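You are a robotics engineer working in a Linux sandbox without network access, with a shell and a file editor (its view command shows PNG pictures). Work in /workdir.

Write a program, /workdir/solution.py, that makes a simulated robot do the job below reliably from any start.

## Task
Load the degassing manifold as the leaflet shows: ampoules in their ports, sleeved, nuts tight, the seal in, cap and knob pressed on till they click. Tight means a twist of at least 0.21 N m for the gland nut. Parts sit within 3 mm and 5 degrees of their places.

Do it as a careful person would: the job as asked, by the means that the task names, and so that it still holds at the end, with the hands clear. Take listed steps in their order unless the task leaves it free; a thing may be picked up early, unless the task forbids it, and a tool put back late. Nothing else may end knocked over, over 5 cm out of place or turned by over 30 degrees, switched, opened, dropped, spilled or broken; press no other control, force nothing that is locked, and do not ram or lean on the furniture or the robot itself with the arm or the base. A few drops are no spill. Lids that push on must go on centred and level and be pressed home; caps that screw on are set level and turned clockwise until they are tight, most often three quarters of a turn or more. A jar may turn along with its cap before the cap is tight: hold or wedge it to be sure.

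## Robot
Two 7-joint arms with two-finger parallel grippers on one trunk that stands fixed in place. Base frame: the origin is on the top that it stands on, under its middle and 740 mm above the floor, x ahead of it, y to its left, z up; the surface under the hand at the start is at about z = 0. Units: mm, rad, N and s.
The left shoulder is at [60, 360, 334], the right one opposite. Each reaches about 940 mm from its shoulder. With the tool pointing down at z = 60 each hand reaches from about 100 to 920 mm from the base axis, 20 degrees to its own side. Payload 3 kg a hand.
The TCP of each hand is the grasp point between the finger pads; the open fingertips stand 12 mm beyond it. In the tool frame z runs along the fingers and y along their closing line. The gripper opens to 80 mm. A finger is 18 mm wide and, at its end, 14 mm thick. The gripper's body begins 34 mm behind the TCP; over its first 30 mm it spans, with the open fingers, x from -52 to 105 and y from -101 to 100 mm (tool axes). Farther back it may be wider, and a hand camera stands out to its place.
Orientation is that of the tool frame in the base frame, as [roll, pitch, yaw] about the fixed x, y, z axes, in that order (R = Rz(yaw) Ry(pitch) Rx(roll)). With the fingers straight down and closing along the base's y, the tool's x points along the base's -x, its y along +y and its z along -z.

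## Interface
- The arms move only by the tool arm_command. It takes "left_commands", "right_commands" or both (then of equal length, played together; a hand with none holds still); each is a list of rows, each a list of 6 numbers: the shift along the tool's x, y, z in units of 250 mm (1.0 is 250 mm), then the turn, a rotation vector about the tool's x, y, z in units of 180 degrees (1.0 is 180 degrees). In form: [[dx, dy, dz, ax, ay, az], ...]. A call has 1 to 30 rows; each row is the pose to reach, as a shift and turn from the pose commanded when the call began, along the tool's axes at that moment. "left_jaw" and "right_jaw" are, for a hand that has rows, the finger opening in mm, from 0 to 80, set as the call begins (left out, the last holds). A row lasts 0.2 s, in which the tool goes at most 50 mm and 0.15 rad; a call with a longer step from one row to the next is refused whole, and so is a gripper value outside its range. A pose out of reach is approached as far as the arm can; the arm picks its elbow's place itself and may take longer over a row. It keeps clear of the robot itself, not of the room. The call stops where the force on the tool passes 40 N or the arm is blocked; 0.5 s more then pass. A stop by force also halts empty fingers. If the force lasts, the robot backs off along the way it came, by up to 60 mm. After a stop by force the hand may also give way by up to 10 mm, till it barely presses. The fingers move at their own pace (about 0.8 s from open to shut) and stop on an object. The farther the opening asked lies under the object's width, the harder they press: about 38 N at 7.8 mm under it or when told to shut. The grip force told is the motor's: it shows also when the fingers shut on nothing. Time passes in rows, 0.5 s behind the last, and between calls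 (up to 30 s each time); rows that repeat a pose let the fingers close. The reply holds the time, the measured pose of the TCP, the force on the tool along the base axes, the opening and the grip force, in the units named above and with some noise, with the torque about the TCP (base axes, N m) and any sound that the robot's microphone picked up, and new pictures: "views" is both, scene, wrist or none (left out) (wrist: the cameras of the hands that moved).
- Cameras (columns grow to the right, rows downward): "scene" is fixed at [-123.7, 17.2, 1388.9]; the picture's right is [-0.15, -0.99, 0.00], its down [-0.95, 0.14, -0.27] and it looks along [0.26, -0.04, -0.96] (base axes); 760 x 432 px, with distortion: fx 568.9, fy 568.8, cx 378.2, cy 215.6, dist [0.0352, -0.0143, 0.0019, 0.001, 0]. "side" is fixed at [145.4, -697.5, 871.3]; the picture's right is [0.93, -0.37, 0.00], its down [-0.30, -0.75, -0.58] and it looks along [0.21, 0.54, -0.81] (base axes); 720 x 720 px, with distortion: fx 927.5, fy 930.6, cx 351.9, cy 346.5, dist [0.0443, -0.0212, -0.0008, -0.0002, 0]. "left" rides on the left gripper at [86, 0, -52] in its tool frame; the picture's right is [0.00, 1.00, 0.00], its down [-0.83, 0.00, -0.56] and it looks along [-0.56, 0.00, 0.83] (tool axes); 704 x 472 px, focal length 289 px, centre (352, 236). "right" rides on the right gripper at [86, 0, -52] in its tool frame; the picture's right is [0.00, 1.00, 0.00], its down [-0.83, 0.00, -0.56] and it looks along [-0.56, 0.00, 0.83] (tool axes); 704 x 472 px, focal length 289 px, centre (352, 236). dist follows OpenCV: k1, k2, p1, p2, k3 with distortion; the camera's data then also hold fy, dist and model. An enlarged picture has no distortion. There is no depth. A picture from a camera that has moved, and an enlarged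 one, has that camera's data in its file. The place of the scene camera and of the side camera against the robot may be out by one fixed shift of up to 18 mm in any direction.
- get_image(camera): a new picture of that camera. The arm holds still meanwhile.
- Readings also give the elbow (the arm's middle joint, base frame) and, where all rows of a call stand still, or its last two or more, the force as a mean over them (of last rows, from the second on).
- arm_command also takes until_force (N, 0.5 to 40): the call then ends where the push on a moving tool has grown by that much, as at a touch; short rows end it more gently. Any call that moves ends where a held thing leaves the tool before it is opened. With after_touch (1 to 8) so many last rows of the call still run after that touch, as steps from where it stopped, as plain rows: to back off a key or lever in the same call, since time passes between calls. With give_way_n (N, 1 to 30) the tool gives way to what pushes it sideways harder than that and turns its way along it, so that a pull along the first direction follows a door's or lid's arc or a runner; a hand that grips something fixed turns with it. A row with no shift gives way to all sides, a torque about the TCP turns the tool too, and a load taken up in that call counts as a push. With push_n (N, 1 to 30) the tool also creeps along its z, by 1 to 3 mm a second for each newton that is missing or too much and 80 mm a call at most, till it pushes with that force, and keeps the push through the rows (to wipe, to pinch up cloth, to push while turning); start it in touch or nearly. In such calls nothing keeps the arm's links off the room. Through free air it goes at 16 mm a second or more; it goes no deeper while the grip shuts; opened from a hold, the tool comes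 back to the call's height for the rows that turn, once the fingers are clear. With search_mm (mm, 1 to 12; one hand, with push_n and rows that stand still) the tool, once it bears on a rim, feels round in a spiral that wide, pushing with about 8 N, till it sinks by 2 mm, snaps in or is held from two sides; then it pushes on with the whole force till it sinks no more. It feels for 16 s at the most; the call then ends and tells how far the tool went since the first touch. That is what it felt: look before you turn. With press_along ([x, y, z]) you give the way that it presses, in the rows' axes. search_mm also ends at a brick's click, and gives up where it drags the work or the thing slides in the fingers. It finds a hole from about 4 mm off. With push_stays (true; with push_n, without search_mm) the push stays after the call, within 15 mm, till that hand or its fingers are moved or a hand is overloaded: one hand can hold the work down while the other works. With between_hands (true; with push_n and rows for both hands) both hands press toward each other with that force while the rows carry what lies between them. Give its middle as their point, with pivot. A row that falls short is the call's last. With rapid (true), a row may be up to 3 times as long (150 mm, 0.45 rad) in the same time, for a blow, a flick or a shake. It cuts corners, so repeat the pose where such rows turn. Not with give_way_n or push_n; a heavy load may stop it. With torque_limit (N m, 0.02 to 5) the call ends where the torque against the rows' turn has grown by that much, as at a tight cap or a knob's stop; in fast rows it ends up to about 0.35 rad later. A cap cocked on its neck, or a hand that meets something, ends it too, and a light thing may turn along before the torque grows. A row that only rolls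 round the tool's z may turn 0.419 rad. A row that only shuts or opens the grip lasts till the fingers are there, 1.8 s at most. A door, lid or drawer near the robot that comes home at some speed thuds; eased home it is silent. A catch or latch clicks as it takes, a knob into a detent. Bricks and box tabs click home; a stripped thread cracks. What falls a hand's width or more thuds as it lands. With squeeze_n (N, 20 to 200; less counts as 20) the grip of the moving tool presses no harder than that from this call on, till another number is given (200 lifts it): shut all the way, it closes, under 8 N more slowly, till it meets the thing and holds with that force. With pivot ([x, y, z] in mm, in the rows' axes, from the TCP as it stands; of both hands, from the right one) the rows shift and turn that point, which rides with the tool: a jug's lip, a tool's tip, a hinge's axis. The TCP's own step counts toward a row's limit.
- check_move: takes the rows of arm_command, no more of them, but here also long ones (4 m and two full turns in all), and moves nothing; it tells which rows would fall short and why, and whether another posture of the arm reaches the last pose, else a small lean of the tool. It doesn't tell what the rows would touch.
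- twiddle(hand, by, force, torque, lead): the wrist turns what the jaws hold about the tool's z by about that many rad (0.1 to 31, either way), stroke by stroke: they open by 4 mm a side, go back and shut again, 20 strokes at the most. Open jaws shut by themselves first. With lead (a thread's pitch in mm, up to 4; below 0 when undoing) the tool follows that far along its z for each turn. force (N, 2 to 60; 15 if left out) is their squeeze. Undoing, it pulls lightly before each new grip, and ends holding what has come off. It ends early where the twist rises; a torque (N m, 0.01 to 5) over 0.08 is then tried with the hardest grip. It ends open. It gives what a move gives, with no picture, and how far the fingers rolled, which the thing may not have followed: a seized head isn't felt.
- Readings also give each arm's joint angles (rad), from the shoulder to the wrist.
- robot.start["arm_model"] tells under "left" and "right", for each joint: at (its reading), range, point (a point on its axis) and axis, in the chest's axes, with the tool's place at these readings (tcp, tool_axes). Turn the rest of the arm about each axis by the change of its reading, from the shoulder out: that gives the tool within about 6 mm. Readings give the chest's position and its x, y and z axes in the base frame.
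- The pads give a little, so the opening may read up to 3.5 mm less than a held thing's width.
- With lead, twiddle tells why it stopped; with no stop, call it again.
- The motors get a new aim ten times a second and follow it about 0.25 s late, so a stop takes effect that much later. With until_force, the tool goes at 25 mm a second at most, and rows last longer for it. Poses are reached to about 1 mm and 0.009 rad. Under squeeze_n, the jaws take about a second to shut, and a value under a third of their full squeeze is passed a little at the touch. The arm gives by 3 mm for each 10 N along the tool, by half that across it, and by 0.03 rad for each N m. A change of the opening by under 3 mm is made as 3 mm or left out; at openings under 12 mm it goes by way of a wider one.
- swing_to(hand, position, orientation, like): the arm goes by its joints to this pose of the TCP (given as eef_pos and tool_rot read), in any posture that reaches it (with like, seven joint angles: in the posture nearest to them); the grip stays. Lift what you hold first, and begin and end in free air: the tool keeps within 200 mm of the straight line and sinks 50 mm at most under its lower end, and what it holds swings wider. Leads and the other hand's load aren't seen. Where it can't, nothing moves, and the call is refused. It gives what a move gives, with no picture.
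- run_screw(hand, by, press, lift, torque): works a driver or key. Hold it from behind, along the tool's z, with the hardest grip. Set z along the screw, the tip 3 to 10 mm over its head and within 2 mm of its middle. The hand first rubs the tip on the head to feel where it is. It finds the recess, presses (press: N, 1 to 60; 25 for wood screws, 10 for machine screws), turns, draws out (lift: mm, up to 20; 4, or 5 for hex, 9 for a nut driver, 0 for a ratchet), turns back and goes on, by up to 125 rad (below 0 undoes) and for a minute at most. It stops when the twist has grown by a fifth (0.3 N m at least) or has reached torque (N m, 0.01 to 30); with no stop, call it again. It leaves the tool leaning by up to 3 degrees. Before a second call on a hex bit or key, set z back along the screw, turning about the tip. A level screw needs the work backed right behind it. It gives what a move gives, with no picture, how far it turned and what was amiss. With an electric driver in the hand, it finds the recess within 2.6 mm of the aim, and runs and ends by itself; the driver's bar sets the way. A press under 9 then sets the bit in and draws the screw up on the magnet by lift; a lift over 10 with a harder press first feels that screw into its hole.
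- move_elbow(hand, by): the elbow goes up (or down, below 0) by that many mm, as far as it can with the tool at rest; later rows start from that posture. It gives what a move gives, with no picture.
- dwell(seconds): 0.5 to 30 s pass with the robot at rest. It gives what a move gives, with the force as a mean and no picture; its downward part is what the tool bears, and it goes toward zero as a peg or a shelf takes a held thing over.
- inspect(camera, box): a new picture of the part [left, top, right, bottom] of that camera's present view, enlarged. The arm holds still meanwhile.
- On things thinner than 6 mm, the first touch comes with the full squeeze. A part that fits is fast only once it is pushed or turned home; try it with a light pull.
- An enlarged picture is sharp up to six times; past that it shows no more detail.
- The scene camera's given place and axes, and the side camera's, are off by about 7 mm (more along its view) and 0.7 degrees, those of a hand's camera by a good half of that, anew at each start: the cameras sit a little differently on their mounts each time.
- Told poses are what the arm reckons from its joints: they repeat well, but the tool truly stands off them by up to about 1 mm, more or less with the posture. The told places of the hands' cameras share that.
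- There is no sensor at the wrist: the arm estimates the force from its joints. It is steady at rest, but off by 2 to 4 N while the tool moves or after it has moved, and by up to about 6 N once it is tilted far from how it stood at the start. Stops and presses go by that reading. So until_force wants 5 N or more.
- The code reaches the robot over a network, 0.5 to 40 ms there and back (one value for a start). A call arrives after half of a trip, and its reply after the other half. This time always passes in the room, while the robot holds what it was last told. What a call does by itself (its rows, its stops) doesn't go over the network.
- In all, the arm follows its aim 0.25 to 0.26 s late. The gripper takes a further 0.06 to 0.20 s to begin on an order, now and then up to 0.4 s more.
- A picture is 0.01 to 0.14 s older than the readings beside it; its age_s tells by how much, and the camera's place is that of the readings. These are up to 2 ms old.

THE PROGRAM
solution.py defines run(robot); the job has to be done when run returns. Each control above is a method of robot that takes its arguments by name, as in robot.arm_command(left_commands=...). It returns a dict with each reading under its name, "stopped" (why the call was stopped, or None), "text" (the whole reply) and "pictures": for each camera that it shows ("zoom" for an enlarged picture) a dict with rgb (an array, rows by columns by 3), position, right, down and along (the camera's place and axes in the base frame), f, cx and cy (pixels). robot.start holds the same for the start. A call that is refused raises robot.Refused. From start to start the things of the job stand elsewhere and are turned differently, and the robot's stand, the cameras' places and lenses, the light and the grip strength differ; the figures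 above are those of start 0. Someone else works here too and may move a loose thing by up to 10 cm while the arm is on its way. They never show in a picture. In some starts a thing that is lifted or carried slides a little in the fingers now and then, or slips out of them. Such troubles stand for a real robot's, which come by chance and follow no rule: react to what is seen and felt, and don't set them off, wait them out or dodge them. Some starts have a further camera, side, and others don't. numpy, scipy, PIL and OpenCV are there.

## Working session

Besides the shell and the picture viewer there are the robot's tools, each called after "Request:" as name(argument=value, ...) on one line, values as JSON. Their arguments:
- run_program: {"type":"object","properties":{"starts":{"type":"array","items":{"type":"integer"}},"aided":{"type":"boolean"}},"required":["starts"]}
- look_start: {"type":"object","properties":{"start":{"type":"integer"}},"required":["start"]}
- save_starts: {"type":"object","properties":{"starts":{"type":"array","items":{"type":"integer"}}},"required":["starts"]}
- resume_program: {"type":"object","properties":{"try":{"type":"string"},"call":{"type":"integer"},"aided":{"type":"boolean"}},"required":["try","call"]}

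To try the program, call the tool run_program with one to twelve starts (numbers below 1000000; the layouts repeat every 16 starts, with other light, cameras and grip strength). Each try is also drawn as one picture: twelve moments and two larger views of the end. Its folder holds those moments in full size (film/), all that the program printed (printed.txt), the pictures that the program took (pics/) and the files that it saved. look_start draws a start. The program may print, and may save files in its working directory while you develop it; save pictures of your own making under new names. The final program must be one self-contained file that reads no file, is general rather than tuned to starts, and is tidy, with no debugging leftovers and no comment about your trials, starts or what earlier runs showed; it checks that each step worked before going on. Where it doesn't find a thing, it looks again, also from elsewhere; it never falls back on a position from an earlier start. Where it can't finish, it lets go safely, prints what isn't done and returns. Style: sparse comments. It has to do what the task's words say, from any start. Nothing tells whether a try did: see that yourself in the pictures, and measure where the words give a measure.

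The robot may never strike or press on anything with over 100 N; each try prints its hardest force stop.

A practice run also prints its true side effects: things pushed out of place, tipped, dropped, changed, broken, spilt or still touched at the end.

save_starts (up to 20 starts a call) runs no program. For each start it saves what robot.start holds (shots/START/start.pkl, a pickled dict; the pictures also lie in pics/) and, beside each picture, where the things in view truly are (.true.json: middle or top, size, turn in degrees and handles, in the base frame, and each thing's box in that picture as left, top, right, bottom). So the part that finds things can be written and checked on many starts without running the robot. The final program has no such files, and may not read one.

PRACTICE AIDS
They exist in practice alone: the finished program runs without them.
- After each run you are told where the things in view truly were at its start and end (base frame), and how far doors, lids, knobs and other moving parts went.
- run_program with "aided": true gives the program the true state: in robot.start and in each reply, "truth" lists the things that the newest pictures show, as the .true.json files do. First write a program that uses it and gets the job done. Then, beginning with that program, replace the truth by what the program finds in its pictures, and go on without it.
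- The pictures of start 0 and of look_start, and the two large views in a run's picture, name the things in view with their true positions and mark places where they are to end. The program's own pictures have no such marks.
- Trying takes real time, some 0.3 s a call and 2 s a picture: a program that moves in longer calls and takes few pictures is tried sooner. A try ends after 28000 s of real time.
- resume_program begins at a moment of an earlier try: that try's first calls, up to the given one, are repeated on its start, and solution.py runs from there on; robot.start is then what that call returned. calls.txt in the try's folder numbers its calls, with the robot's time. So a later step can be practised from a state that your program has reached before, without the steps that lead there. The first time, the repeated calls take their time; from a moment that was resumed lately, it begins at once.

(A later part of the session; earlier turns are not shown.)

```bash
cd /workdir && cat src/c_view.py src/c_wpart.py
```

```text
# Hue and its spread in degrees, and the least saturation.
HUES = {"blue": (215, 22, 0.3), "green": (140, 35, 0.25), "yellow": (47, 14, 0.3), "brass": (46, 18, 0.2),
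        "orange": (19, 13, 0.35), "red": (355, 16, 0.35), "brown": (5, 24, 0.16)}


def ramp(value, low, high):
    return np.clip((value - low) / (high - low), 0, 1)


def colour_cast(picture):
    """The colour that white things have in a picture of the whole bench."""
    pixels = np.reshape(picture["rgb"], (-1, 3)).astype(float)
    pixels = pixels[pixels.max(1) < 250]
    white = np.median(pixels[pixels.min(1) > np.percentile(pixels.min(1), 85)], axis=0)
    return white / white.mean()


class View:
    """A hand camera's picture, and where it was taken from."""

    def __init__(self, picture, arm):
        raw = np.asarray(picture["rgb"], np.float32)
        self.rgb = cv2.GaussianBlur(np.float32(np.minimum(raw / arm.cast, 255 / arm.cast.max())), (0, 0), 0.7)
        self.glare = np.float32(raw.min(2) > 222)
        self.f, self.centre = picture["f"], np.array([picture["cx"], picture["cy"]]) - 0.5
        self.arm, self.tool, self.opening = arm, arm.pose, arm.width
        self.correct(arm.mount)
        self.clear = cv2.erode(1 - self.cover(self.fingers(), 1), np.ones((5, 5)), borderValue=0)
        self.maps = {}

    def correct(self, mount):
        """Takes in the camera's error on its mount: a shift and a turn."""
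        tcp, axes = self.tool
        self.position = tcp + axes @ (CAMERA_PLACE + mount[:3])
        self.axes = spin(mount[3:]) @ CAMERA_AXES @ axes.T

    def depth(self, points):
        return (points - self.position) @ self.axes[2]

    def scale(self, points):
        """Pixels to a millimetre."""
        return self.f / np.maximum(self.depth(points), 30)

    def shows_well(self, points, scale=0.55):
        steepness = unit(self.position - points)[..., 2]
        clear = self.read(self.clear, self.project(points)) > 0.9
        return (self.scale(points) * steepness > scale) & (steepness > 0.45) & clear

    def project(self, points):
        local = (points - self.position) @ self.axes.T
        return self.f * local[..., :2] / np.maximum(local[..., 2:], 1) + self.centre

    def read(self, image, pixels):
        """The image's values between its pixels; zero outside."""
        flat = np.clip(pixels.reshape(-1, 2), -9, 9999).astype(np.float32)
        padded = np.resize(flat, (len(flat) // 1000 + 1, 1000, 2))
        values = cv2.remap(image, padded, None, cv2.INTER_LINEAR).reshape(-1, *image.shape[2:])
        return values[:len(flat)].reshape(pixels.shape[:-1] + image.shape[2:])

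    def colour(self, name):
        """How much each pixel looks that colour, from 0 to 1."""
        if name not in self.maps:
            hue, saturation, value = cv2.split(cv2.cvtColor(self.rgb, cv2.COLOR_RGB2HSV))
            saturation = saturation * value / (value + 15)
            if name == "white":
                self.maps[name] = ramp(value / np.percentile(value, 97), 0.4, 0.6) * ramp(saturation, 0.35, 0.25)
            else:
                middle, spread, least = HUES[name]
                off = abs((hue - middle + 180) % 360 - 180)
                self.maps[name] = ramp(off, spread + 4, spread - 4) * ramp(saturation, least - 0.05, least + 0.1)
        return np.float32(self.maps[name])

    def cover(self, solids, margin=0):
        """The part of the picture that convex solids, given by their corners, take up."""
        mask = np.zeros(self.rgb.shape[:2], np.uint8)
        for corners in solids:
            depth = self.depth(corners)
            ahead, behind = corners[depth > 20], corners[depth <= 20]
            share = (20 - self.depth(behind)) / (self.depth(ahead)[:, None] - self.depth(behind))
            cut = behind + share[..., None] * (ahead[:, None] - behind)
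            if len(ahead):
                pixels = self.project(np.vstack([ahead, cut.reshape(-1, 3)]))
                cv2.fillConvexPoly(mask, cv2.convexHull(np.int32(np.round(pixels))), 1)
        return cv2.dilate(mask, np.ones((2 * margin + 1,) * 2)).astype(np.float32)

    def fingers(self):
        half, (tcp, axes) = self.opening / 2, self.tool
        tip = grid([-9.5, 9.5], [half - 1, half + 15], [13, -10])
        root = np.vstack([tip[1::2], grid([-13, 13], [half + 8, half + 34], [-36])])
        palm = grid([-28, 28], [-104, 104], [-33, -40])
        solids = [part * [1, side, 1] for part in (tip, root) for side in (-1, 1)] + [palm]
        return [corners @ axes.T + tcp for corners in solids]

    def hide(self, solids):
        self.clear = self.clear * (1 - self.cover(solids, 2))

    def unhidden(self, edges, solids=()):
        return edges[self.read(self.clear * (1 - self.cover(solids, 2)), self.project(edges[:, :3])) > 0.9]

    def across(self, edges):
        """Where edge points lie in the picture, and the direction across each edge there."""
        pixels = self.project(edges[..., :3])
        along = unit(self.project(edges[..., :3] + 0.05 * edges[..., 3:]) - pixels + 1e-9)
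        return pixels, along[..., ::-1] * [-1, 1]

    def slopes(self, colour):
        if ("slopes", colour) not in self.maps:
            tone = cv2.GaussianBlur(4 * self.colour(colour), (0, 0), 1) if colour else np.sqrt(self.rgb + 10)
            self.maps["slopes", colour] = [np.atleast_3d(cv2.Sobel(tone, -1, k, 1 - k, scale=1 / 8)) for k in (1, 0)]
        return self.maps["slopes", colour]

    def contrast(self, pixels, normals, colour=None):
        """How sharply the picture changes along the normals, beyond what it changes across them.

        With a colour, only edges count that lead out of that colour."""
        dx, dy = (self.read(slope, pixels) for slope in self.slopes(colour))
        nx, ny = normals[..., :1], normals[..., 1:]
        along = -(dx * nx + dy * ny)[..., 0] if colour else np.linalg.norm(dx * nx + dy * ny, axis=-1)
        return np.maximum(along - np.linalg.norm(dx * ny - dy * nx, axis=-1), 0)

    def edge_maps(self):
        """For each of eight directions, how clear an edge across it lies at or beside each pixel."""
        if "edges" not in self.maps:
            dx, dy = self.slopes(None)
            xx, xy, yy = (dx * dx).sum(2), (dx * dy).sum(2), (dy * dy).sum(2)
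            directions = np.float32(ring(1, 0, count=16)[:8])
            along = [abs(xx * c * c + 2 * xy * c * s + yy * s * s) ** 0.5 for c, s, _ in directions]
            self.maps["edges"] = np.zeros((8, *xx.shape), np.float32)
            for k, (c, s, _) in enumerate(directions):
                steps = [np.c_[np.eye(2), [side * c, side * s]] for side in (-1, 1)]
                beside = [cv2.warpAffine(along[k], step, xx.shape[::-1]) for step in steps]
                ridge = ramp(along[k] - along[k - 4], 0.15, 0.6) * (along[k] >= np.maximum(*beside))
                self.maps["edges"][k] = cv2.dilate(ridge, None)
        return self.maps["edges"]

    def support(self, edges, shifts):
        """For the edges shifted by each of the shifts: whether each point is on an edge (1), off (-1) or hidden (0)."""
        maps, normals = self.edge_maps(), self.across(edges)[1]
        direction = np.round(np.arctan2(normals[:, 1], normals[:, 0]) * 8 / np.pi).astype(int) % 8
        pixels = np.round(self.project(edges[:, :3] + shifts[:, None]))
        x, y = np.clip(pixels, 0, np.array(maps.shape[:0:-1]) - 1).astype(int).T
        return ((2 * maps[direction[:, None], y, x] - 1) * self.clear[y, x]).T

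    def pinned(self, edges):
        """Whether the edges are found in more than one direction."""
        normals = self.across(edges)[1][self.support(edges, np.zeros((1, 3)))[0] > 0]
        return np.linalg.eigvalsh(normals.T @ normals)[0] > 7

    def nearest_edges(self, edges, reach, colour):
        """For each edge point, the clearest edge within reach (mm) of it: its pixel, normal and weight."""
        pixels, normals = self.across(edges)
        steps = np.linspace(-1, 1, 41)
        offsets = np.maximum(reach * self.scale(edges[:, :3]), 2)[:, None] * steps
        profile = self.contrast(pixels[:, None] + offsets[..., None] * normals[:, None], normals[:, None], colour)
        peak = (profile[:, 1:-1] >= profile[:, :-2]) & (profile[:, 1:-1] > profile[:, 2:])
        merit = peak * np.sqrt(profile[:, 1:-1]) * (1 - 0.6 * steps[1:-1] ** 2)
        best = merit.argmax(1) + 1
        near = np.exp(-((offsets - np.take_along_axis(offsets, best[:, None], 1)) / 0.8) ** 2) * profile ** 2 + 1e-12
        offset = (near * offsets).sum(1) / near.sum(1)
        return pixels + offset[:, None] * normals, normals, ramp(merit.max(1), 0.25, 0.8)


def fit_edges(views, model, values, prior, leeway, reaches, colour=None):
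    """Adjusts values, within about leeway of prior, until the edges model(view, values) are on edges in the views.

    Gives the values and the share of the edges that was found."""
    values = np.array(values, float)
    for reach in reaches:
        found = [view.nearest_edges(model(view, values), reach, colour) for view in views]
        seen = np.concatenate([weight for _, _, weight in found])

        def misses(values):
            points = ((view, model(view, values)[:, :3]) for view in views)
            return np.concatenate([((view.project(p) - pixels) * normals).sum(1) * view.depth(p) / view.f
                                   for (view, p), (pixels, normals, _) in zip(points, found)])

        slopes = np.transpose([misses(values + 0.01 * step) - misses(values) for step in np.diag(leeway)]) / 0.01
        miss, change, noise = misses(values), np.zeros(len(values)), 0.3 * reach
        for _ in range(6):
            weight = seen / (noise ** 2 + (miss + slopes @ change) ** 2) / 10
            change = -np.linalg.solve(slopes.T * weight @ slopes + np.eye(len(values)),
                                      slopes.T @ (weight * miss) + (values - prior) / leeway)
        values = values + change * leeway
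    return values, np.mean(seen * (abs(misses(values)) < 0.6))


def line(a, b, step=4):
    """Points along a straight edge, each with its direction."""
    a, b = np.array(a, float), np.array(b, float)
    points = np.linspace(a, b, int(np.linalg.norm(b - a) / step) + 3)[1:-1]
    return np.c_[points, np.broadcast_to(unit(b - a), points.shape)]


def rim(radius, z, y=0.0, count=36):
    return np.c_[ring(radius, z, y, count), np.cross(UP, ring(1, 0, 0, count))]


def frame(half_x, half_y, z, step=4):
    corners = np.array([[-1, -1, 1], [1, -1, 1], [1, 1, 1], [-1, 1, 1], [-1, -1, 1]]) * [half_x, half_y, z]
    return np.vstack([line(a, b, step) for a, b in zip(corners, corners[1:])])


def moved(edges, axes, shift):
    return np.concatenate([edges[..., :3] @ axes.T + shift, edges[..., 3:] @ axes.T], -1)


def find_pattern(views, pattern, xs, ys, yaws):
    """The pose on the bench that puts points best on their colours (off them, if weighted below 0), and its score."""
    images = {(view, colour): np.dstack([view.colour(colour) * view.clear, view.clear])
              for view in views for colour, _, _ in pattern}

    def fit(poses):
        turns, total = spin(np.outer(poses[:, 2], UP)).transpose(0, 2, 1), 0
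        for colour, points, weight in pattern:
            points = points @ turns + (poses * [1, 1, 0])[:, None]
            on, seen = sum(view.read(images[view, colour], view.project(points)) for view in views).mean(1).T
            total = total + weight * (on + 0.25 * (weight < 0)) / (seen + 0.25)
        return total

    poses = grid(xs, ys, yaws)
    for step in (5, 2):
        poses = poses[fit(poses).argmax()] + grid(*[np.arange(-3, 4) * step] * 3) * [1, 1, 0.006]
    scores = fit(poses)
    return poses[scores.argmax()], scores.max()


@dataclass(eq=False, frozen=True)
class Part:
    """A round part; its axis runs from its foot to its top."""
    kind: str
    colour: str
    foot: np.ndarray
    axis: np.ndarray

    @property
    def middle(self):
        return self.foot + KINDS[self.kind].height / 2 * self.axis

    @property
    def focus(self):
        """The middle of what shows of it."""
        return self.foot + np.mean(PROFILES[self.kind], 0)[1] * self.axis

    @property
    def upright(self):
        return self.axis[2] > 0.97

    @property
    def lying(self):
        """Whether it lies on its side or leans on something."""
        return abs(self.axis[2]) <= 0.97

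    @property
    def heading(self):
        return np.arctan2(self.axis[1], self.axis[0])

    @property
    def flipped(self):
        return replace(self, foot=2 * self.middle - self.foot, axis=-self.axis)

    @property
    def settled(self):
        """The same part as it settles on a flat top."""
        inverted = self.axis[2] < 0 and self.kind in ONE_WAY_UP
        return replace(self, axis=level(self.axis) if abs(self.axis[2]) < 0.7 else UP * (-1 if inverted else 1))

    @property
    def prism(self):
        radius, (x, y, top) = KINDS[self.kind].radius, self.middle + self.width(UP) / 2 * UP
        if self.lying:
            return Prism(x, y, top, 0, self.width(level(self.axis)) / 2, radius, self.heading)
        return Prism(x, y, top, radius)

    @property
    def axes(self):
        across = unit(np.cross(self.axis, np.eye(3)[abs(self.axis).argmin()]))
        return np.c_[across, np.cross(self.axis, across), self.axis]

    def moved(self, shift, axes=np.eye(3)):
        return replace(self, foot=axes @ self.foot + shift, axis=axes @ self.axis)

    def turned(self, rotvec):
        """The same part, turned about its middle."""
        return self.moved(-self.middle).moved(self.middle, spin(rotvec))

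    def width(self, direction):
        kind, along = KINDS[self.kind], min(1, abs(self.axis @ direction))
        return kind.height * along + 2 * kind.radius * np.sqrt(1 - along ** 2)

    def resting(self, spot):
        """The same part, set down with its middle over the spot."""
        return self.moved(spot + self.width(UP) / 2 * UP - self.middle)

    def hull(self):
        profile = [(6, 0), (6, 64)] if self.kind == "ampoule" else PROFILES[self.kind]
        return np.vstack([ring(radius, z, count=12) for radius, z in profile]) @ self.axes.T + self.foot

    def outline(self, eye):
        """The edges that show from eye, spots on the part's faces, and the share of the view that each stands for."""
        axes, out = self.axes, ring(1, 0, count=40)
        eye = (eye - self.foot) @ axes
        profile = np.array(PROFILES[self.kind], float)
        steps = np.diff(profile, axis=0)
        facing = steps[:, 1:] * (out @ eye - profile[1:, :1]) - steps[:, :1] * (eye[2] - profile[1:, 1:])
        shows, (dr, dz) = np.pad(facing > 0, ((1, 1), (0, 0))), np.pad(unit(steps), ((1, 1), (0, 0))).T
        bends = dr[:-1] * dz[1:] - dz[:-1] * dr[1:]
        edges = [rim(radius, z, count=40)[(before ^ after) & (bend >= 0) | before & after & (abs(bend) > 0.9)]
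                 for (radius, z), before, after, bend in zip(profile, shows, shows[1:], bends) if radius]
        bearing, distance = np.arctan2(eye[1], eye[0]), np.hypot(*eye[:2])
        for low, high in zip(profile, profile[1:]):
            if high[1] - low[1] > 5 and distance > low[0]:
                for angle in bearing + np.arccos(low[0] / distance) * np.array([-1, 1]):
                    lift = np.array([[np.cos(angle), np.sin(angle), 0], UP])
                    edges.append(line(low @ lift, high @ lift, 2))
        middles = (profile[1:] + profile[:-1]) / 2
        spots = np.vstack([ring(radius, z, count=40) for radius, z in middles])
        shares = (np.maximum(facing, 0) * middles[:, :1]).ravel()
        spots, shares = spots[shares > 0], shares[shares > 0]
        return moved(np.vstack(edges), axes, self.foot), spots @ axes.T + self.foot, shares / shares.sum()


def match(view, guesses, *spans):
    """Tries each guess at a part, shifted within the spans (x, y, z; from, to). Gives the best fit and its score."""
    def best(part, spans, step):
        shifts = grid(*[np.arange(np.ceil(low / step), np.floor(high / step) + 1) * step for low, high in spans])
        edges, spots, shares = part.outline(view.position)
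        pixels = view.project(spots + shifts[:, None])
        seen = view.read(view.clear, pixels) * shares
        tint = np.maximum(view.read(view.colour(part.colour), pixels), 0.45 * view.read(view.glare, pixels))
        tint = (tint * seen).sum(1) / np.maximum(seen.sum(1), 0.5)
        shape = view.support(edges, shifts).sum(1) / (len(edges) / 2 + 50)
        scores = shape + np.interp(tint, [0, 0.4, 1], [-0.9, 0, 0.2])
        return part.moved(shifts[scores.argmax()]), scores.max()

    step = min(1.5, 2.5 / view.scale(guesses[0].middle))
    rough = sorted((best(part, spans, step) for part in guesses), key=lambda fit: -fit[1])
    near = [(-step, step) if low < high else (0, 0) for low, high in spans]
    return max((best(part, near, step / 3) for part, _ in rough[:5]), key=lambda fit: fit[1])


def fit_pose(views, edges, pivot, leeway, reaches, colour=None):
    """The shift, and the turn about the upright through pivot, that put edges where the views show them."""
    def model(view, values):
        change = values * leeway
        return moved(edges[view] - np.r_[pivot, 0, 0, 0], spin(change[3] * UP), pivot + change[:3])

    values, share = fit_edges(views, model, np.zeros(4), np.zeros(4), np.ones(4), reaches, colour)
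    return values[:3] * leeway[:3], values[3] * leeway[3], share


def adjust(view, part, leeway):
    edges = view.unhidden(part.outline(view.position)[0])
    shift, turn, _ = fit_pose([view], {view: edges}, part.middle, np.array(leeway), (2, 1, 0.7))
    return part.turned(turn * UP).moved(shift)


def seen_in_hand(view, held):
    """How a part sits in the fingers, along which it may have slid."""
    tcp, axes = view.tool
    part = held.moved(tcp, axes)
    seen, score = match(view, [part], (0, 0), (0, 0), (-17, 13))
    if score < 0.1:
        raise Mishap(f"the {held.kind} sits askew in the fingers")
    slid = abs(seen.foot[2] - part.foot[2]) > 1.3
    seen = adjust(view, seen, (0.3, 0.3, 2, 0)) if slid else adjust(view, part, (1, 1, 0.4, 0))
    return seen.moved(-tcp).moved(0, axes.T)
```

```bash
cd /workdir && cat src/e_rig.py
```

```text
class Rig:
    """The robot's moves and pictures, among the things known to stand on the bench."""

    YAWS = np.arange(24) * np.pi / 12
    STEP_SECONDS = 1800

    def __init__(self, robot):
        self.robot, self.time = robot, robot.start["time"]
        self.arms = [Arm(robot.start, side) for side in ("left", "right")]
        self.planner = Planner(self.arms)
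        self.bench = Bench(self.planner.trunk_corners)
        self.working = None
        self.shunned = []
        self.lost_at = np.zeros(3)
        self.clicked = self.fallen = False

    def persist(self, action, *arguments, tries=5):
        deadline = self.time + self.STEP_SECONDS
        for attempt in range(tries):
            try:
                self.rise()
                return action(*arguments, attempt)
            except (Mishap, self.robot.Refused) as problem:
                trouble = problem
                self.note("MISHAP", action.__name__, attempt, problem)
            if self.time > deadline:
                break
        raise Mishap(trouble)

    def call(self, name, **arguments):
        reply = getattr(self.robot, name)(**arguments)
        for arm in self.arms:
            arm.read(reply)
        self.time = reply["time"]
        self.clicked |= "snap" in reply["text"]
        return reply

    def look(self, arm, points=None):
        """A picture from the hand, enlarged on the given points."""
        if points is None:
            return View(self.robot.get_image(camera=arm.side)["pictures"][arm.side], arm)
        sample = self.robot.start["pictures"][arm.side]
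        size = np.array(np.shape(sample["rgb"])[1::-1])
        tcp, axes = arm.pose
        local = ((points - tcp) @ axes - CAMERA_PLACE - arm.mount[:3]) @ CAMERA_AXES.T
        pixels = np.clip(sample["f"] * local[:, :2] / np.maximum(local[:, 2:], 1) + size / 2, 0, size)
        low, high = pixels.min(0), pixels.max(0)
        half = size / 2 * np.clip(((high - low) / size).max(), 0.2, 1)
        middle = np.clip((low + high) / 2, half, size - half)
        box = [int(round(v)) for v in (*(middle - half), *(middle + half))]
        return View(self.robot.inspect(camera=arm.side, box=box)["pictures"]["zoom"], arm)

    def play(self, arm, rows, end, **options):
        """Runs rows that lead to the pose end, and tells whether the touch that was asked for stopped them."""
        reply = self.call("arm_command", **{f"{arm.side}_commands": np.array(rows).tolist()}, **options)
        short = "out of reach" in reply["text"]
        guided = any(name in options for name in ("until_force", "torque_limit", "push_n"))
        arm.aim = arm.pose if reply["stopped"] or short or "push_n" in options else end
        self.check_grip(arm, reply)
        if short or (reply["stopped"] and not guided):
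            self.shunned.append(arm.q)
            raise Mishap(f"the {arm.side} arm was held up")
        return bool(reply["stopped"])

    def slide(self, arm, position, axes=None, step=30, rest=0, **options):
        start, start_axes = arm.aim
        axes = start_axes if axes is None else axes
        shift, turn = (position - start) @ start_axes, Rotation.from_matrix(start_axes.T @ axes).as_rotvec()
        count = int(np.clip(np.ceil(max(np.linalg.norm(shift) / step, np.linalg.norm(turn) / 0.12)), 1, 30 - rest))
        share = np.minimum(np.arange(1, count + rest + 1) / count, 1)
        return self.play(arm, np.outer(share, np.r_[shift / 250, turn / np.pi]), (position, axes), **options)

    def to_height(self, arm, z, **options):
        return self.slide(arm, np.r_[arm.aim[0][:2], z], **options)

    def roll(self, arm, angle, step=0.41, rest=0, **options):
        """Turns the tool about its own axis; with the fingers down, a positive angle is clockwise."""
        count = max(1, int(np.ceil(abs(angle) / step)))
        share = np.minimum(np.arange(1, count + rest + 1) / count, 1)
        end = arm.aim[0], arm.aim[1] @ spin(angle * UP)
        return self.play(arm, np.outer(share, [0, 0, 0, 0, 0, angle / np.pi]), end, **options)

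    def settle(self, arm, **options):
        self.play(arm, np.zeros((1, 6)), arm.aim, **options)

    def jaws(self, arm, opening, **options):
        arm.held = None
        self.settle(arm, **{f"{arm.side}_jaw": float(opening)}, **options)

    def grip(self, arm, width, squeeze):
        """Shuts the fingers and tells whether they hold something that wide."""
        self.jaws(arm, 0, squeeze_n=squeeze)
        for _ in range(3):
            before = arm.width
            self.settle(arm)
            if abs(arm.width - before) < 0.8:
                break
        return -3.5 < arm.width - width < 2

    def check_grip(self, arm, reply):
        if arm.held and "left the tool" in reply["text"]:
            self.call("dwell", seconds=1)
        if arm.held and arm.width < arm.held.width(CLOSING) - 5:
            arm.held, self.lost_at, self.fallen = None, arm.pose[0], True
            raise Mishap("the part slipped out of the fingers")

    def outline(self, arm):
        """Points on the hand and on what it holds, with room for that to slide."""
        points = hand_points(arm.width)
        return np.vstack([points, arm.held.hull(), arm.held.hull() + 14 * UP]) if arm.held else points

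    def plans(self, arm, corners, axes, opening, spared=(), unusual=False):
        """Plans for straight moves from corner to corner, each given once or for each orientation."""
        corners = [np.broadcast_to(corner, (len(axes), 3)) for corner in corners]
        legs = [np.linspace(a, b, 2 + int(np.linalg.norm(b - a, axis=1).max() / 30))[1:]
                for a, b in zip(corners, corners[1:])]
        path = np.vstack([corners[:1]] + legs)
        plans = self.planner.options(arm, path, axes, opening, self.bench.things(), spared, unusual)
        return [p for p in plans if all(abs(p.q - q).max() > 0.5 for q in self.shunned)]

    def easiest(self, plans):
        return min(plans, key=lambda plan: plan.cost + (plan.arm is not self.working))

    def travel(self, plan):
        arm, refused = plan.arm, []
        if self.working not in (None, arm):
            self.park()
        self.working = arm
        for _ in range(6):
            try:
                way = self.planner.way(arm, plan.q, self.outline(arm), self.bench.things(), refused)
            except Mishap:
                break
            for q in way:
                if not self.swing(arm, q):
                    leg = np.r_[arm.q, q]
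                    shares = (0.6, 0.35, 0.8) if abs(q - arm.q).max() > 0.3 else ()
                    if not any(self.swing(arm, arm.q + share * (q - arm.q)) for share in shares):
                        refused.append(leg)
                    break
            else:
                return
        self.shunned.append(plan.q)
        raise Mishap(f"the {arm.side} arm cannot get there")

    def swing(self, arm, q):
        """Goes to a posture, and tells whether the robot took the order."""
        position, axes = (v[0] for v in arm.forward(q[None]))
        try:
            reply = self.call("swing_to", hand=arm.side, position=position.tolist(), like=q.tolist(),
                              orientation=Rotation.from_matrix(axes).as_euler("xyz").tolist())
        except self.robot.Refused:
            return False
        arm.aim = arm.pose if reply["stopped"] else (position, axes)
        arm.trail.append(q)
        self.check_grip(arm, reply)
        if reply["stopped"]:
            raise Mishap(f"the {arm.side} arm was held up")
        return True

    def rise(self):
        """Takes the working hand straight up until it is free to travel."""
        arm = self.working
        if arm and self.bench.manifold is not None:
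            position, axes = arm.aim
            heights = position + grid([0], [0], np.arange(0, 101, 10))
            room = self.planner.hand_room(heights, axes[None], self.outline(arm), self.bench.things(), TRAVEL)
            if room[0] < -3:
                self.slide(arm, heights[np.minimum(room, 0).argmax()], step=12)

    def park(self):
        if self.working:
            self.travel(self.working.parking)
            self.working = None

    def roll_range(self, arm, opening, spared=()):
        """How far the tool can turn back and on about its axis where it stands."""
        position, axes = arm.aim
        things = self.bench.things()
        others = [b for b in things if b not in spared]
        least, limits = min(self.planner.arm_room(arm, arm.q[None], things)[0], 0) - 3, []
        for step in (-0.1, 0.1):
            turned = axes @ spin(np.outer(np.arange(1, 56) * step, UP))
            q = arm.q + np.outer(np.arange(1, 56) * step * np.sign(arm.axes[6] @ arm.tool[:, 2]), np.eye(7)[6])
            room = self.planner.hand_room(position[None], turned, hand_points(opening), others, (1, 1))
            free = (room > 0) & (self.planner.arm_room(arm, q, things) > least)
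            free &= np.minimum(q[:, 6] - arm.low[6], arm.high[6] - q[:, 6]) > 0.5
            free[:np.argmax(free[:8])] = True
            limits.append(step * np.argmin(np.r_[free, False]))
        return limits


class Lookout(Rig):
    """Finds the things on the bench."""

    def hover(self, arms, positions, axes):
        """Takes a hand to whichever of the poses is easiest, and gives its arm."""
        plans = [plan for arm in arms for plan in self.plans(arm, [positions], axes, arm.width)[:1]]
        if not plans:
            raise Mishap("there is no place to look from")
        self.travel(self.easiest(plans))
        self.settle(self.working)
        return self.working

    def survey(self):
        for arm in self.arms:
            self.to_height(arm, 410, step=45)
        wide, close, manifolds = self.persist(self.overlook), [], []
        for arm in self.arms[::-1]:
            self.persist(self.calibrate, arm)
            manifolds.append(self.bench.manifold)
            close += self.persist(self.scan, arm)
        for view in wide:
            view.correct(view.arm.mount)
        self.bench.manifold = np.mean(manifolds, 0)
        self.bench.refine_fixtures(wide)
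        for view in close:
            self.notice(view)
        self.lost_at = self.bench.place(0)
        self.persist(lambda attempt: self.comb(280, False, close))

    def overlook(self, attempt):
        views = []
        for arm in self.arms:
            position = [330 + 50 * attempt, arm.sign * (200 + 80 * (attempt % 2)), 420 + 15 * attempt]
            self.hover([arm], position, tool_axes(np.zeros(1), 0.4))
            picture = self.robot.get_image(camera=arm.side)["pictures"][arm.side]
            arm.cast = colour_cast(picture)
            views.append(View(picture, arm))
        if not self.bench.find_fixtures(views):
            raise Mishap("the manifold, its rack and its leaflet are not all in sight")
        return views

    def calibrate(self, arm, attempt):
        spots = placed(grid([0, 30], np.linspace(-60, 60, 5) * (1 + attempt % 3), [150]), self.bench.manifold)
        self.hover([arm], np.repeat(spots, 8, 0), tool_axes(np.tile(self.YAWS[::3], 10)))
        self.shunned = [arm.q]
        back, on = self.roll_range(arm, arm.width)
        views = []
        for angle in (back, (on - back) / 2, (on - back) / 2):
            self.roll(arm, angle, rest=2)
            views.append(self.look(arm))
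        arm.mount = self.bench.fit_mount(views)
        self.shunned = []

    def scan(self, arm, attempt):
        """Pictures of one side of the bench."""
        x, y, _ = self.bench.manifold
        spots = grid(x + np.array([-20, 20, 60]), y + arm.sign * np.array([100, 170]), [340 + 20 * attempt])
        self.hover([arm], spots, tool_axes(np.zeros(6), 0.35))
        ys = y + arm.sign * np.array([-40, 470])
        return [self.look(arm, grid(xs, ys, [0])) for xs in ((20, x + 30), (x - 30, x + 280))]

    def notice(self, view, thorough=False):
        if view.arm.held:
            view.hide([view.arm.held.moved(drop * UP).moved(*view.tool).hull() for drop in (0, 7, 14)])
        self.bench.find_parts(view, thorough)

    def gaze(self, spot, height):
        """A picture from over the spot, or from as near to that as a hand can go; None if none can."""
        axes = np.tile(tool_axes(self.YAWS[::2] + np.random.uniform(0, 0.5), 0.4), (6, 1, 1))
        for offset in (20, 70, 130):
            eyes = np.repeat(spot * [1, 1, 0] + ring(offset, height, count=6), 12, 0)
            try:
                return self.look(self.hover(self.arms, eyes - axes @ CAMERA_PLACE, axes))
            except Mishap:
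                self.rise()

    def comb(self, height, thorough, views=()):
        """Looks at what the views leave unseen, from where a part was last known outward, until none is missing."""
        spots, scale = grid(*self.bench.extent(20), [12]), 175 / height
        spots = spots[gap(self.bench.fixtures()[1:] + self.planner.trunk, spots[:, None] - 9 * UP) > 9]
        spots = spots[apart(spots, self.lost_at).argsort()]
        for view in views:
            spots = spots[~self.bench.in_sight(view, spots, scale)]
        while len(spots) and self.bench.missing():
            distance = apart(spots, spots[0])
            view = self.gaze(spots[distance < height - 140].mean(0), height)
            spots = spots[distance > (45 if view else 110)]
            if view:
                known = [p.prism for p in self.bench.loose]
                self.notice(view, thorough)
                spots = spots[~self.bench.in_sight(view, spots, scale)]
                for part in [p for p in self.bench.loose if not p.upright and gap(known, p.middle[None]) > 0]:
                    self.look_again(part)

    def check_perches(self, reach):
        """Looks on top of the manifold and the rack, that far round where a part was last known."""
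        for spot in sorted(self.bench.perches(), key=lambda spot: apart(spot, self.lost_at)):
            view = self.bench.missing() and apart(spot, self.lost_at) < reach and self.gaze(spot, 210)
            if view:
                view.hide([p.hull() for p in self.bench.on_manifold() + self.bench.loose])
                self.bench.examine(view, spot, self.bench.missing())

    def search(self):
        for stage, (height, reach) in enumerate([(280, 60), (215, 1000), (250, 0), (200, 1000)]):
            if self.bench.missing():
                self.comb(height, self.fallen or stage > 0)
                self.check_perches(reach)
        if self.bench.missing():
            raise Impasse("it cannot find the " + " or the ".join(name for name, _ in self.bench.missing()))
        self.fallen = False

    def look_again(self, part):
        """Takes a closer look at a part, and forgets it if it is not there."""
        view = self.gaze(part.middle, 190)
        if view:
            self.bench.identify(view, part)
        elif part in self.bench.loose:
            self.bench.loose.remove(part)
```

```bash
cd /workdir && cat src/f_job.py
```

```text
class Handling(Lookout):
    """Takes up loose parts, and brings those that are fallen or hard to reach within easy reach."""

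    HOVER, DRAW = 55, 25
    LEANS, UTMOST_LEANS = np.array([0, 0.3, -0.3, -0.45, 0.6, 0.75, 0.85, 0.9]), (-0.56, 0.95)

    def __init__(self, robot):
        super().__init__(robot)
        self.taken_from = None

    def descent(self, ends, part):
        """The way down to a part, from over whatever stands next to it in the manifold."""
        top = max((p.prism.top for p in self.bench.fitted if apart(p.middle, part.middle) < 60), default=0)
        return ends + max(self.HOVER, top + 32 - ends[0, 2]) * UP, ends

    def pick_plans(self, arm, part, lean=0.0, unusual=False):
        """Plans to come down on a part. A leaning hand goes as low as it can, and may grip a little short."""
        def extra(plan):
            sight = np.linspace(part.focus, plan.position + plan.axes @ CAMERA_PLACE, 30)[3:]
            return 0.1 * apart(plan.position, part.middle) + 1.5 * (slack == 8) + 6 * (gap(others, sight) < 2)

        others = [b for b in self.bench.things() if b != part.prism]
        yaws = part.heading + (np.arange(48) * np.pi / 24 if lean else self.YAWS)
        along = abs(tool_axes(yaws)[:, :, 1] @ part.axis)
        yaws = yaws[(along < 0.12) | (along > 0.995)]
        axes = tool_axes(np.tile(yaws, 2 if lean else 1), lean)
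        if part.upright and not lean:
            grasp = np.tile(part.foot + KINDS[part.kind].grip * UP, (len(axes), 1))
        else:
            floor = part.middle[2] - part.width(UP) / 2
            lowest = floor + 1.5 + (floor > 3) - (hand_points(0) @ axes[0].T)[:, 2].min()
            short = np.where(np.arange(len(axes)) < len(yaws), 6, 6 + 2.5 / max(abs(np.sin(lean)), 0.3))[:, None]
            grasp = part.middle + max(lowest - part.middle[2], 1) * UP - short * axes[:, :, 2] * [1, 1, 0]
        widths = np.round([part.width(closing) for closing in axes[:, :, 1]])
        for slack in (28 if lean > 0.86 else 16, 8):
            plans = []
            for width in set(widths):
                path = self.descent(grasp[widths == width], part)
                plans += self.plans(arm, path, axes[widths == width], width + slack, [part.prism], unusual)
            if plans:
                break
        return sorted((p._replace(cost=p.cost + extra(p)) for p in plans), key=lambda p: p.cost)

    def approach(self, plan, part):
        """Goes over the part and looks. Gives the part as it is seen, and the plan set right."""
        arm, self.lost_at = plan.arm, part.middle
        self.travel(plan)
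        self.jaws(arm, plan.opening)
        view = self.look(arm)
        self.notice(view)
        seen = self.bench.identify(view, part)
        if seen and part.kind not in ONE_WAY_UP and seen.axis @ part.axis < 0:
            part = part.flipped
        same = seen and (seen.kind, seen.colour) == (part.kind, part.colour) and seen.axis @ part.axis > 0.92
        turn = wrap(seen.heading - part.heading) if same and part.lying else 0
        if not same or abs(turn) > 0.45 or np.linalg.norm(seen.middle - part.middle) > 10:
            self.fallen |= not part.upright or part.foot[2] > 3
            self.shunned += [] if seen else [plan.q]
            raise Mishap(f"the {part.kind} has been moved")
        turn = spin(turn * UP)
        plan = plan._replace(position=seen.middle + turn @ (plan.position - part.middle), axes=turn @ plan.axes)
        others = [b for b in self.bench.things() if b != seen.prism]
        path = plan.position - grid([0], [0], np.linspace(0, plan.drop, 9))
        if self.planner.hand_room(path, plan.axes[None], hand_points(plan.opening), others, (-1, -4)).min() < -0.7:
            raise Mishap(f"something is in the way of the {part.kind}")
        return plan, seen

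    def lower(self, plan):
        low = plan.position - plan.drop * UP
        self.slide(plan.arm, low + 34 * UP, plan.axes)
        self.slide(plan.arm, low, step=4, until_force=10)
        if plan.arm.pose[0][2] > low[2] + 2.5:
            self.shunned.append(plan.q)
            raise Mishap("the hand met something on its way down")

    def pick(self, plan, part):
        plan, part = self.approach(plan, part)
        arm = plan.arm
        self.lower(plan)
        if not self.grip(arm, part.width(plan.axes[:, 1]), KINDS[part.kind].squeeze):
            self.jaws(arm, plan.opening)
            raise Mishap(f"the {part.kind} was not in the fingers")
        held = part.moved(-arm.pose[0]).moved(0, arm.pose[1].T)
        arm.held, self.taken_from = held.moved(-held.middle * CLOSING), part.middle * [1, 1, 0]
        self.bench.loose.remove(part)
        self.slide(arm, plan.position, plan.axes, step=14)

    def release_lean(self, axis, name):
        """The lean at which a part, with that axis in the hand, settles nearest to upright, and how near (-1 to 1)."""
        rises = axis[0] * np.sin(self.LEANS) - axis[2] * np.cos(self.LEANS)
        rises = rises if name in ONE_WAY_UP else abs(rises)
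        settles = (rises > 0.8) | (abs(rises) < 0.25) | (rises < -0.97)
        best = np.where(settles, rises - 0.01 * abs(self.LEANS), -2).argmax()
        return self.LEANS[best], rises[best]

    def retaking_plans(self, part, takers):
        """Plans for one of those arms to take a part; if it lies, for either arm to take it and stand it up."""
        if not part.lying:
            return [plan for arm in takers for plan in self.pick_plans(arm, part)]
        return [plan for arm in self.arms for lean in (-0.3, 0.6) for plan in self.pick_plans(arm, part, lean)
                if self.release_lean(part.axis @ plan.axes, part.kind)[1] > 0.8]

    def free_spots(self, part, arms):
        """Clear spots of the bench: those first that are near, and easy to reach for this arm and one of the others."""
        if part.kind == "ampoule":
            return [self.taken_from]
        spots = self.bench.place(0) + grid(np.arange(-200, 261, 25), np.arange(-425, 426, 25), [0])
        things = self.bench.things() + self.planner.trunk
        spots = spots[gap(things, spots[:, None] + 5 * UP, KINDS[part.kind].radius) > 39]
        strain = lambda arm: np.maximum(abs(apart(spots, arm.shoulder) - 490) - 60, 0)
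        effort = strain(self.working) + np.min([strain(arm) for arm in arms], 0)
        effort += 0.2 * apart(spots, self.working.pose[0])
        return [*spots[np.argsort(effort)], self.taken_from]

    def set_down(self, takers):
        """Puts the held part on a free spot, best where one of those arms can take it; an ampoule, into the rack."""
        arm, choices, served = self.working, [], 0
        part, opening = arm.held, arm.width + 16
        axes = tool_axes(self.YAWS, self.release_lean(part.axis, part.kind)[0])
        leaning = part.moved(0, axes[0])
        height = max(leaning.width(UP) / 2 - leaning.middle[2], 1.5 - (hand_points(opening) @ axes[0].T)[:, 2].min())
        for rank, spot in enumerate(self.free_spots(part, takers)):
            down = spot + height * UP - axes @ part.middle * [1, 1, 0]
            for plan in self.plans(arm, (down + self.HOVER * UP, down + 2 * UP), axes, opening)[:1]:
                there = part.moved(0, plan.axes).settled.resting(spot)
                costs = [taking.cost for taking in self.retaking_plans(there, takers)]
                choices.append((plan.cost + 0.5 * min(costs, default=50) + 0.05 * served, plan, there))
                served += bool(costs)
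            if served == 8 or served and rank > 70:
                break
        if not choices:
            raise Mishap("there is no free spot on the bench")
        self.put(*min(choices, key=lambda choice: choice[0])[1:])

    def put(self, plan, there):
        arm = plan.arm
        self.travel(plan)
        self.settle(arm)
        self.notice(self.look(arm))
        if gap([p.prism for p in self.bench.loose], there.middle[None]) < 34:
            raise Mishap("the spot is not free")
        self.slide(arm, plan.position - (self.HOVER - 30) * UP)
        self.slide(arm, plan.position - self.HOVER * UP, step=2, until_force=6)
        if plan.position[2] - arm.pose[0][2] < self.HOVER - 20:
            raise Mishap("the part met something on its way down")
        self.bench.add(there)
        self.jaws(arm, plan.opening)
        self.slide(arm, plan.position, plan.axes, step=14)

    def corner_plans(self, arm, part):
        """Plans for a part in a tight corner: the wide-open hand stands to one side and draws it in as it shuts."""
        spot, points, plans = self.bench.floor(part.middle), hand_points(80), []
        neighbours = [p.prism for p in self.bench.loose if p is not part]
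        others, shutting = [b for b in self.bench.things() if b != part.prism], hand_points(2 * KINDS[part.kind].radius)
        for lean, tilt, side in grid([0.6, 0.9, 0.95] + [0.15, 0.3, -0.3] * bool(spot[2]), [0, 0.09], [-1, 1]):
            axes = spin(np.outer(np.arange(96) * np.pi / 48, UP)) @ spin([side * tilt, 0, 0]) @ tool_axes(0, lean)
            across = side * level(axes[:, :, 1])
            aside = np.array([(35 - part.width(way) / 2) * way for way in across])
            height = 1.5 + bool(spot[2]) - (points @ axes[0].T)[:, 2].min()
            low = spot - aside - 7 * axes[:, :, 2] * [1, 1, 0] + height * UP
            clear = gap(neighbours, spot - np.linspace(0, 55, 6)[:, None] * across[:, None]) > KINDS[part.kind].radius
            clear &= gap(others, shutting @ axes.transpose(0, 2, 1) + low[:, None]) > 1
            if clear.any():
                plans += self.plans(arm, self.descent(low[clear], part), axes[clear], 80, [part.prism], True)
        return plans

    def draw_plans(self, arm, part):
        """Plans to reach in low, just past the middle of a part that is close to the robot, and to draw it out."""
        radius, spot, yaws = KINDS[part.kind].radius, self.bench.floor(part.middle), np.arange(96) * np.pi / 48
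        things = [b for b in self.bench.things() if b != part.prism] + self.planner.trunk
        out = -level(tool_axes(yaws, 1)[:, :, 2])
        room = gap(things, spot + 5 * UP + np.linspace(0, self.DRAW * out, 6, axis=1))
        clear, plans = room > min(gap(things, spot[None] + 5 * UP), radius + 3) - 0.5, []
        for lean, slack in grid([0.85, 0.95, 1, 1.05], [12, 36]) if clear.any() else ():
            axes = tool_axes(yaws[clear], lean)
            opening, tip = max(part.width(closing) for closing in axes[:, :, 1]) + slack, axes @ [-9, 0, 12]
            height = 1.5 - (hand_points(opening) @ axes[0].T)[:, 2].min()
            overlap = part.width(UP) - 1.5 - (height + tip[0, 2])
            short = min(overlap / np.tan(lean), 18 * np.cos(lean)) - 1.5
            inner = spot + height * UP - tip * [1, 1, 0] + short * out[clear]
            outer = inner + self.DRAW * out[clear]
            if overlap > 2.5:
                found = self.plans(arm, [outer + self.HOVER * UP, outer, inner], axes, opening, [part.prism], True)
                plans += [plan._replace(cost=plan.cost + 0.3 * short + 8 / overlap) for plan in found[:1]]
        return plans

    def draw_out(self, plan, part):
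        plan, part = self.approach(plan, part)
        arm, low, shift = plan.arm, plan.position - plan.drop * UP, -self.DRAW * level(plan.axes[:, 2])
        self.lower(plan)
        try:
            self.slide(arm, low - shift, step=4, until_force=10)
            self.note("in", arm.pose[0] - low + shift)
            if self.grip(arm, part.width(plan.axes[:, 1]), 20):
                self.bench.loose = [p.moved(shift) if p is part else p for p in self.bench.loose]
            self.note("pinched", arm.width)
        finally:
            self.slide(arm, low, plan.axes, step=4, until_force=15)
            self.jaws(arm, plan.opening)
            self.slide(arm, plan.position, plan.axes, step=14)
        self.lost_at, self.fallen = part.middle, True
        self.notice(self.look(arm), True)

    def free(self, part):
        """Takes a fallen or ill-placed part in any way that serves, or else takes away a neighbour of it."""
        def cost(plan, lean):
            rise = self.release_lean(part.axis @ plan.axes, part.kind)[1]
            return plan.cost + (lean in self.UTMOST_LEANS) + (2 * lean ** 2 if part.upright else -20 * rise)

        choices = []
        for lean in (*self.LEANS, *self.UTMOST_LEANS):
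            for arm in self.arms:
                plans = self.pick_plans(arm, part, lean) or self.pick_plans(arm, part, lean, True)
                choices += [plan._replace(cost=cost(plan, lean)) for plan in plans]
            if part.upright and choices and min(plan.cost for plan in choices) < 2 + 2 * lean ** 2:
                break
        choices = choices or [plan for arm in self.arms for plan in self.corner_plans(arm, part)]
        if choices:
            self.note("free", part, self.easiest(choices))
            return self.pick(self.easiest(choices), part)
        # The seal's rim is too low to be drawn by.
        choices = [plan for arm in self.arms if part.kind != "seal" for plan in self.draw_plans(arm, part)]
        if choices:
            self.note("draw", part, self.easiest(choices), self.easiest(choices).q)
            return self.draw_out(self.easiest(choices), part)
        near = [p for p in self.bench.loose
                if p is not part and p.kind != "ampoule" and apart(p.middle, part.middle) < 75]
        plans = [(plan.cost, plan, p) for p in near for arm in self.arms for plan in self.pick_plans(arm, p)[:1]]
        if plans:
            return self.pick(*min(plans, key=lambda choice: choice[0])[1:])
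        self.shunned, self.lost_at = [], part.middle
        self.look_again(part)
        raise Mishap(f"the {part.kind} is out of reach")


class Job(Handling):
    """The steps of the leaflet."""

    # Tries at one step, and tries at fitting a part before it is set down and taken anew.
    TRIES, MISSES = 18, 4

    def __init__(self, robot):
        super().__init__(robot)
        self.to_do, self.misses = list(STEPS), 0

    def do(self):
        self.survey()
        self.persist(self.clear_corners, tries=self.TRIES)
        while self.to_do:
            self.shunned, self.misses = [], 0
            self.persist(self.load, *self.to_do[0], tries=self.TRIES)
            del self.to_do[0]

    def withdraw(self, attempt):
        if self.working and self.working.held:
            self.set_down(self.arms)
        self.park()

    def clear_corners(self, attempt):
        """Brings out the parts that no upright hand could take once the ampoules stand in the manifold."""
        for _ in range(15):
            held = self.working and self.working.held
            if held:
                place = next(along for name, _, along in self.to_do if name == held.kind)
                self.set_down(self.placers(held.kind, place))
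            self.search()
            self.bench.fitted = [Part("ampoule", None, self.bench.place(along, 38), UP) for along in PORTS]
            stuck = [p for p in self.bench.loose
                     if p.kind != "ampoule" and not any(self.pick_plans(arm, p) for arm in self.arms)]
            self.bench.fitted = []
            if not stuck or attempt == self.TRIES - 1:
                return
            self.free(max(stuck, key=lambda p: min(np.linalg.norm(p.foot - arm.shoulder) for arm in self.arms)))

    def load(self, name, colour, along, attempt):
        self.fallen |= attempt > 1
        first_time = not self.bench.fitted_at(along, name)
        if first_time:
            self.fetch(name, colour, along)
            self.insert(along)
        if name == "nut":
            self.tighten(along, first_time)
        if first_time or name == "nut":
            self.let_go(name)
        if name in ("cap", "knob") and not self.clicked:
            self.press_home(name, along)
        self.verify(name, along)

    def place_plans(self, arms, name, along):
        kind = KINDS[name]
        path = [self.bench.place(along, z + kind.grip) for z in (kind.entry + 26, kind.seat)]
        axes, opening = tool_axes(self.YAWS), 2 * kind.radius + 10
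        for unusual in (False, True):
            plans = [plan for arm in arms
                     for plan in self.plans(arm, path, axes, opening, self.bench.at(along), unusual)[:1]]
            if plans:
                return plans
        self.shunned = []
        raise Mishap("its place is out of reach")

    def placers(self, name, along):
        """The arms that reach a place, and how hard it is for each."""
        return {plan.arm: plan.cost for plan in self.place_plans(self.arms, name, along)}

    def fetch(self, name, colour, along):
        """Gets a part upright into a hand that reaches its place, after setting it right if need be."""
        placers = self.placers(name, along)
        for _ in range(7):
            held = self.working and self.working.held
            if held:
                well_held = held.axis[2] < -0.99 and self.misses < self.MISSES
                if (held.kind, held.colour) == (name, colour) and self.working in placers and well_held:
                    return
                self.set_down(placers)
            self.misses = 0
            self.search()
            parts = sorted(self.bench.named(name, colour), key=lambda part: -part.axis[2])
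            choices = [(plan._replace(cost=plan.cost + cost), part) for part in parts if part.upright
                       for arm, cost in placers.items() for plan in self.pick_plans(arm, part)[:1]]
            if choices:
                best = self.easiest([plan for plan, _ in choices])
                self.pick(*next(choice for choice in choices if choice[0] is best))
            else:
                self.misses = self.MISSES
                self.free(parts[0])
        raise Mishap(f"the {name} could not be taken")

    def go_over(self, arms, name, along):
        """Brings a hand over a place and looks at that and at what it holds. Gives the place as it is seen."""
        self.travel(self.easiest(self.place_plans(arms, name, along)))
        arm, kind = self.working, KINDS[name]
        self.settle(arm)
        region = [ring(kind.radius + 8, z) + arm.aim[0] for z in (kind.height - kind.grip + 6, -kind.grip - 8)]
        view = self.look(arm, np.vstack(region + [ring(26, 45) + self.bench.place(along)]))
        if arm.held:
            arm.held = seen_in_hand(view, arm.held)
        self.bench.find_place(view, along, [arm.held.moved(*view.tool).hull()] if arm.held else [])
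        return self.bench.place(along)

    def insert(self, along):
        arm, self.clicked = self.working, False
        kind = KINDS[arm.held.kind]
        self.misses += 1
        target = self.go_over([arm], arm.held.kind, along)
        over_foot, posture = -arm.aim[1] @ arm.held.foot, arm.q
        foot = lambda: arm.pose[0][2] - over_foot[2]
        self.slide(arm, target + (kind.entry + 4) * UP + over_foot, step=12, rest=1)
        self.note("aim", arm.held, self.bench.manifold, arm.pose[0] - arm.aim[0])
        self.to_height(arm, max(kind.entry - 5, kind.seat) + over_foot[2], step=1.5, until_force=7)
        if foot() > kind.entry - 2 and self.misses > 1:
            self.play(arm, np.zeros((3, 6)), arm.aim, push_n=8, search_mm=3)
        if foot() < kind.entry - 2:
            if foot() > kind.seat + 8:
                self.to_height(arm, kind.seat + 5 + over_foot[2], step=4, until_force=8)
            self.to_height(arm, kind.seat - 1 - 0.5 * kind.push + over_foot[2], step=1.5, until_force=kind.push)
        self.note("seated", arm.pose[0] - over_foot - target, self.robot.last[arm.side + "_ft_force"], self.clicked)
        if foot() > kind.seat + kind.doubt and not self.clicked:
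            self.shunned.append(posture)
            raise Mishap(f"the {arm.held.kind} did not go home")
        home = NUT_HOME if arm.held.kind == "nut" else kind.seat
        self.bench.fitted.append(replace(arm.held, foot=self.bench.place(along, home), axis=UP))

    def tighten(self, along, in_hand):
        """Turns the nut clockwise, stroke by stroke, until it stands fast and the fingers ride over its ribs.

        That takes about twice the twist asked for, and shows in the opening more surely than in the arm's torque."""
        kind, height = KINDS["nut"], 71.5
        opening = 2 * kind.radius + 8
        if not in_hand:
            target = self.go_over(self.arms, "nut", along)
            self.jaws(self.working, opening)
            self.slide(self.working, target + 115 * UP)
            self.to_height(self.working, height, step=4, until_force=10)
        arm, free_run, ribs = self.working, 16.0 * in_hand, 0
        arm.held, centre = None, np.r_[arm.aim[0][:2], height]
        try:
            for stroke in range(30):
                if (stroke or not in_hand) and not self.grip(arm, 2 * kind.radius, kind.squeeze):
                    raise Mishap("the nut was lost")
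                on = self.roll_range(arm, opening, self.bench.at(along))[1]
                run_down = min(on, free_run)
                if run_down:
                    self.roll(arm, run_down)
                    free_run -= run_down
                for _ in range(int((on - run_down) / 0.39)):
                    before = arm.width
                    self.roll(arm, 0.39, step=0.2, torque_limit=1)
                    ribs += arm.width > before + 0.4
                    self.note("w", arm.width, ribs, self.robot.last[arm.side + "_moment"][2], self.robot.last[arm.side + "_finger_force"])
                    if ribs == 3:
                        return self.settle(arm)
                self.jaws(arm, opening)
                if np.linalg.norm(arm.aim[0] - centre) > 1.5:
                    self.slide(arm, centre, step=4, until_force=10)
                back, on = self.roll_range(arm, opening, self.bench.at(along))
                if on - back < 0.45:
                    self.shunned.append(arm.q)
                    raise Mishap("there is no room to turn the nut")
                self.roll(arm, back)
            raise Mishap("the nut does not come tight")
        except Mishap:
            self.let_go("nut")
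            raise

    def let_go(self, name):
        kind = KINDS[name]
        self.jaws(self.working, 2 * kind.radius + 10)
        self.to_height(self.working, max(kind.entry, kind.seat + kind.height) + 35, rest=1)

    def press_home(self, name, along):
        """Presses a cap or knob down with the shut fingers."""
        target, kind = self.go_over(self.arms, name, along), KINDS[name]
        arm, touch = self.working, kind.seat + kind.height + 12
        self.slide(arm, target + (touch + 20) * UP)
        self.jaws(arm, 0, squeeze_n=20)
        self.to_height(arm, touch - 20, step=1.2, until_force=32)
        self.note("thumb", arm.pose[0][2] - touch, self.robot.last[arm.side + "_ft_force"], self.clicked)
        self.to_height(arm, touch + 20, step=8)
        self.let_go(name)
        if not self.clicked:
            self.verify(name, along)
            raise Mishap(f"the {name} does not click")

    def verify(self, name, along):
        """Sees that the part sits in its place. If it does not, it counts as loose again."""
        part, spot = self.bench.fitted_at(along, name), self.bench.place(along)
        ampoule = [spot + np.vstack([ring(6, 68), ring(6, 102)])] if name in ("sleeve", "nut") else []
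        for again in (False, True):
            if again:
                self.shunned.append(self.working.q)
                self.go_over(self.arms, name, along)
            view = self.look(self.working, spot + np.vstack([ring(28, 40), ring(28, 105)]))
            view.hide(ampoule)
            self.note("verify", match(view, [part], (-2, 2), (-2, 2), (-2, 4))[1])
            if match(view, [part], (-2, 2), (-2, 2), (-2, 4))[1] > 0.1:
                return
        self.bench.fitted.remove(part)
        self.lost_at, self.fallen = spot, True
        stuck, score = match(view, [part], (-2, 2), (-2, 2), (4, 45))
        if score > self.bench.FAIR_MATCH:
            self.bench.loose.append(stuck)
        raise Mishap(f"the {name} is not in its place")


def run(robot):
    job = Job(robot)
    try:
        job.do()
    except Exception as problem:
        print(f"Not done: {', '.join(f'{colour} {name}' for name, colour, _ in job.to_do)} ({problem})")
    try:
        job.persist(job.withdraw)
    except Mishap as problem:
        print(f"The hands are not parked ({problem})")
```

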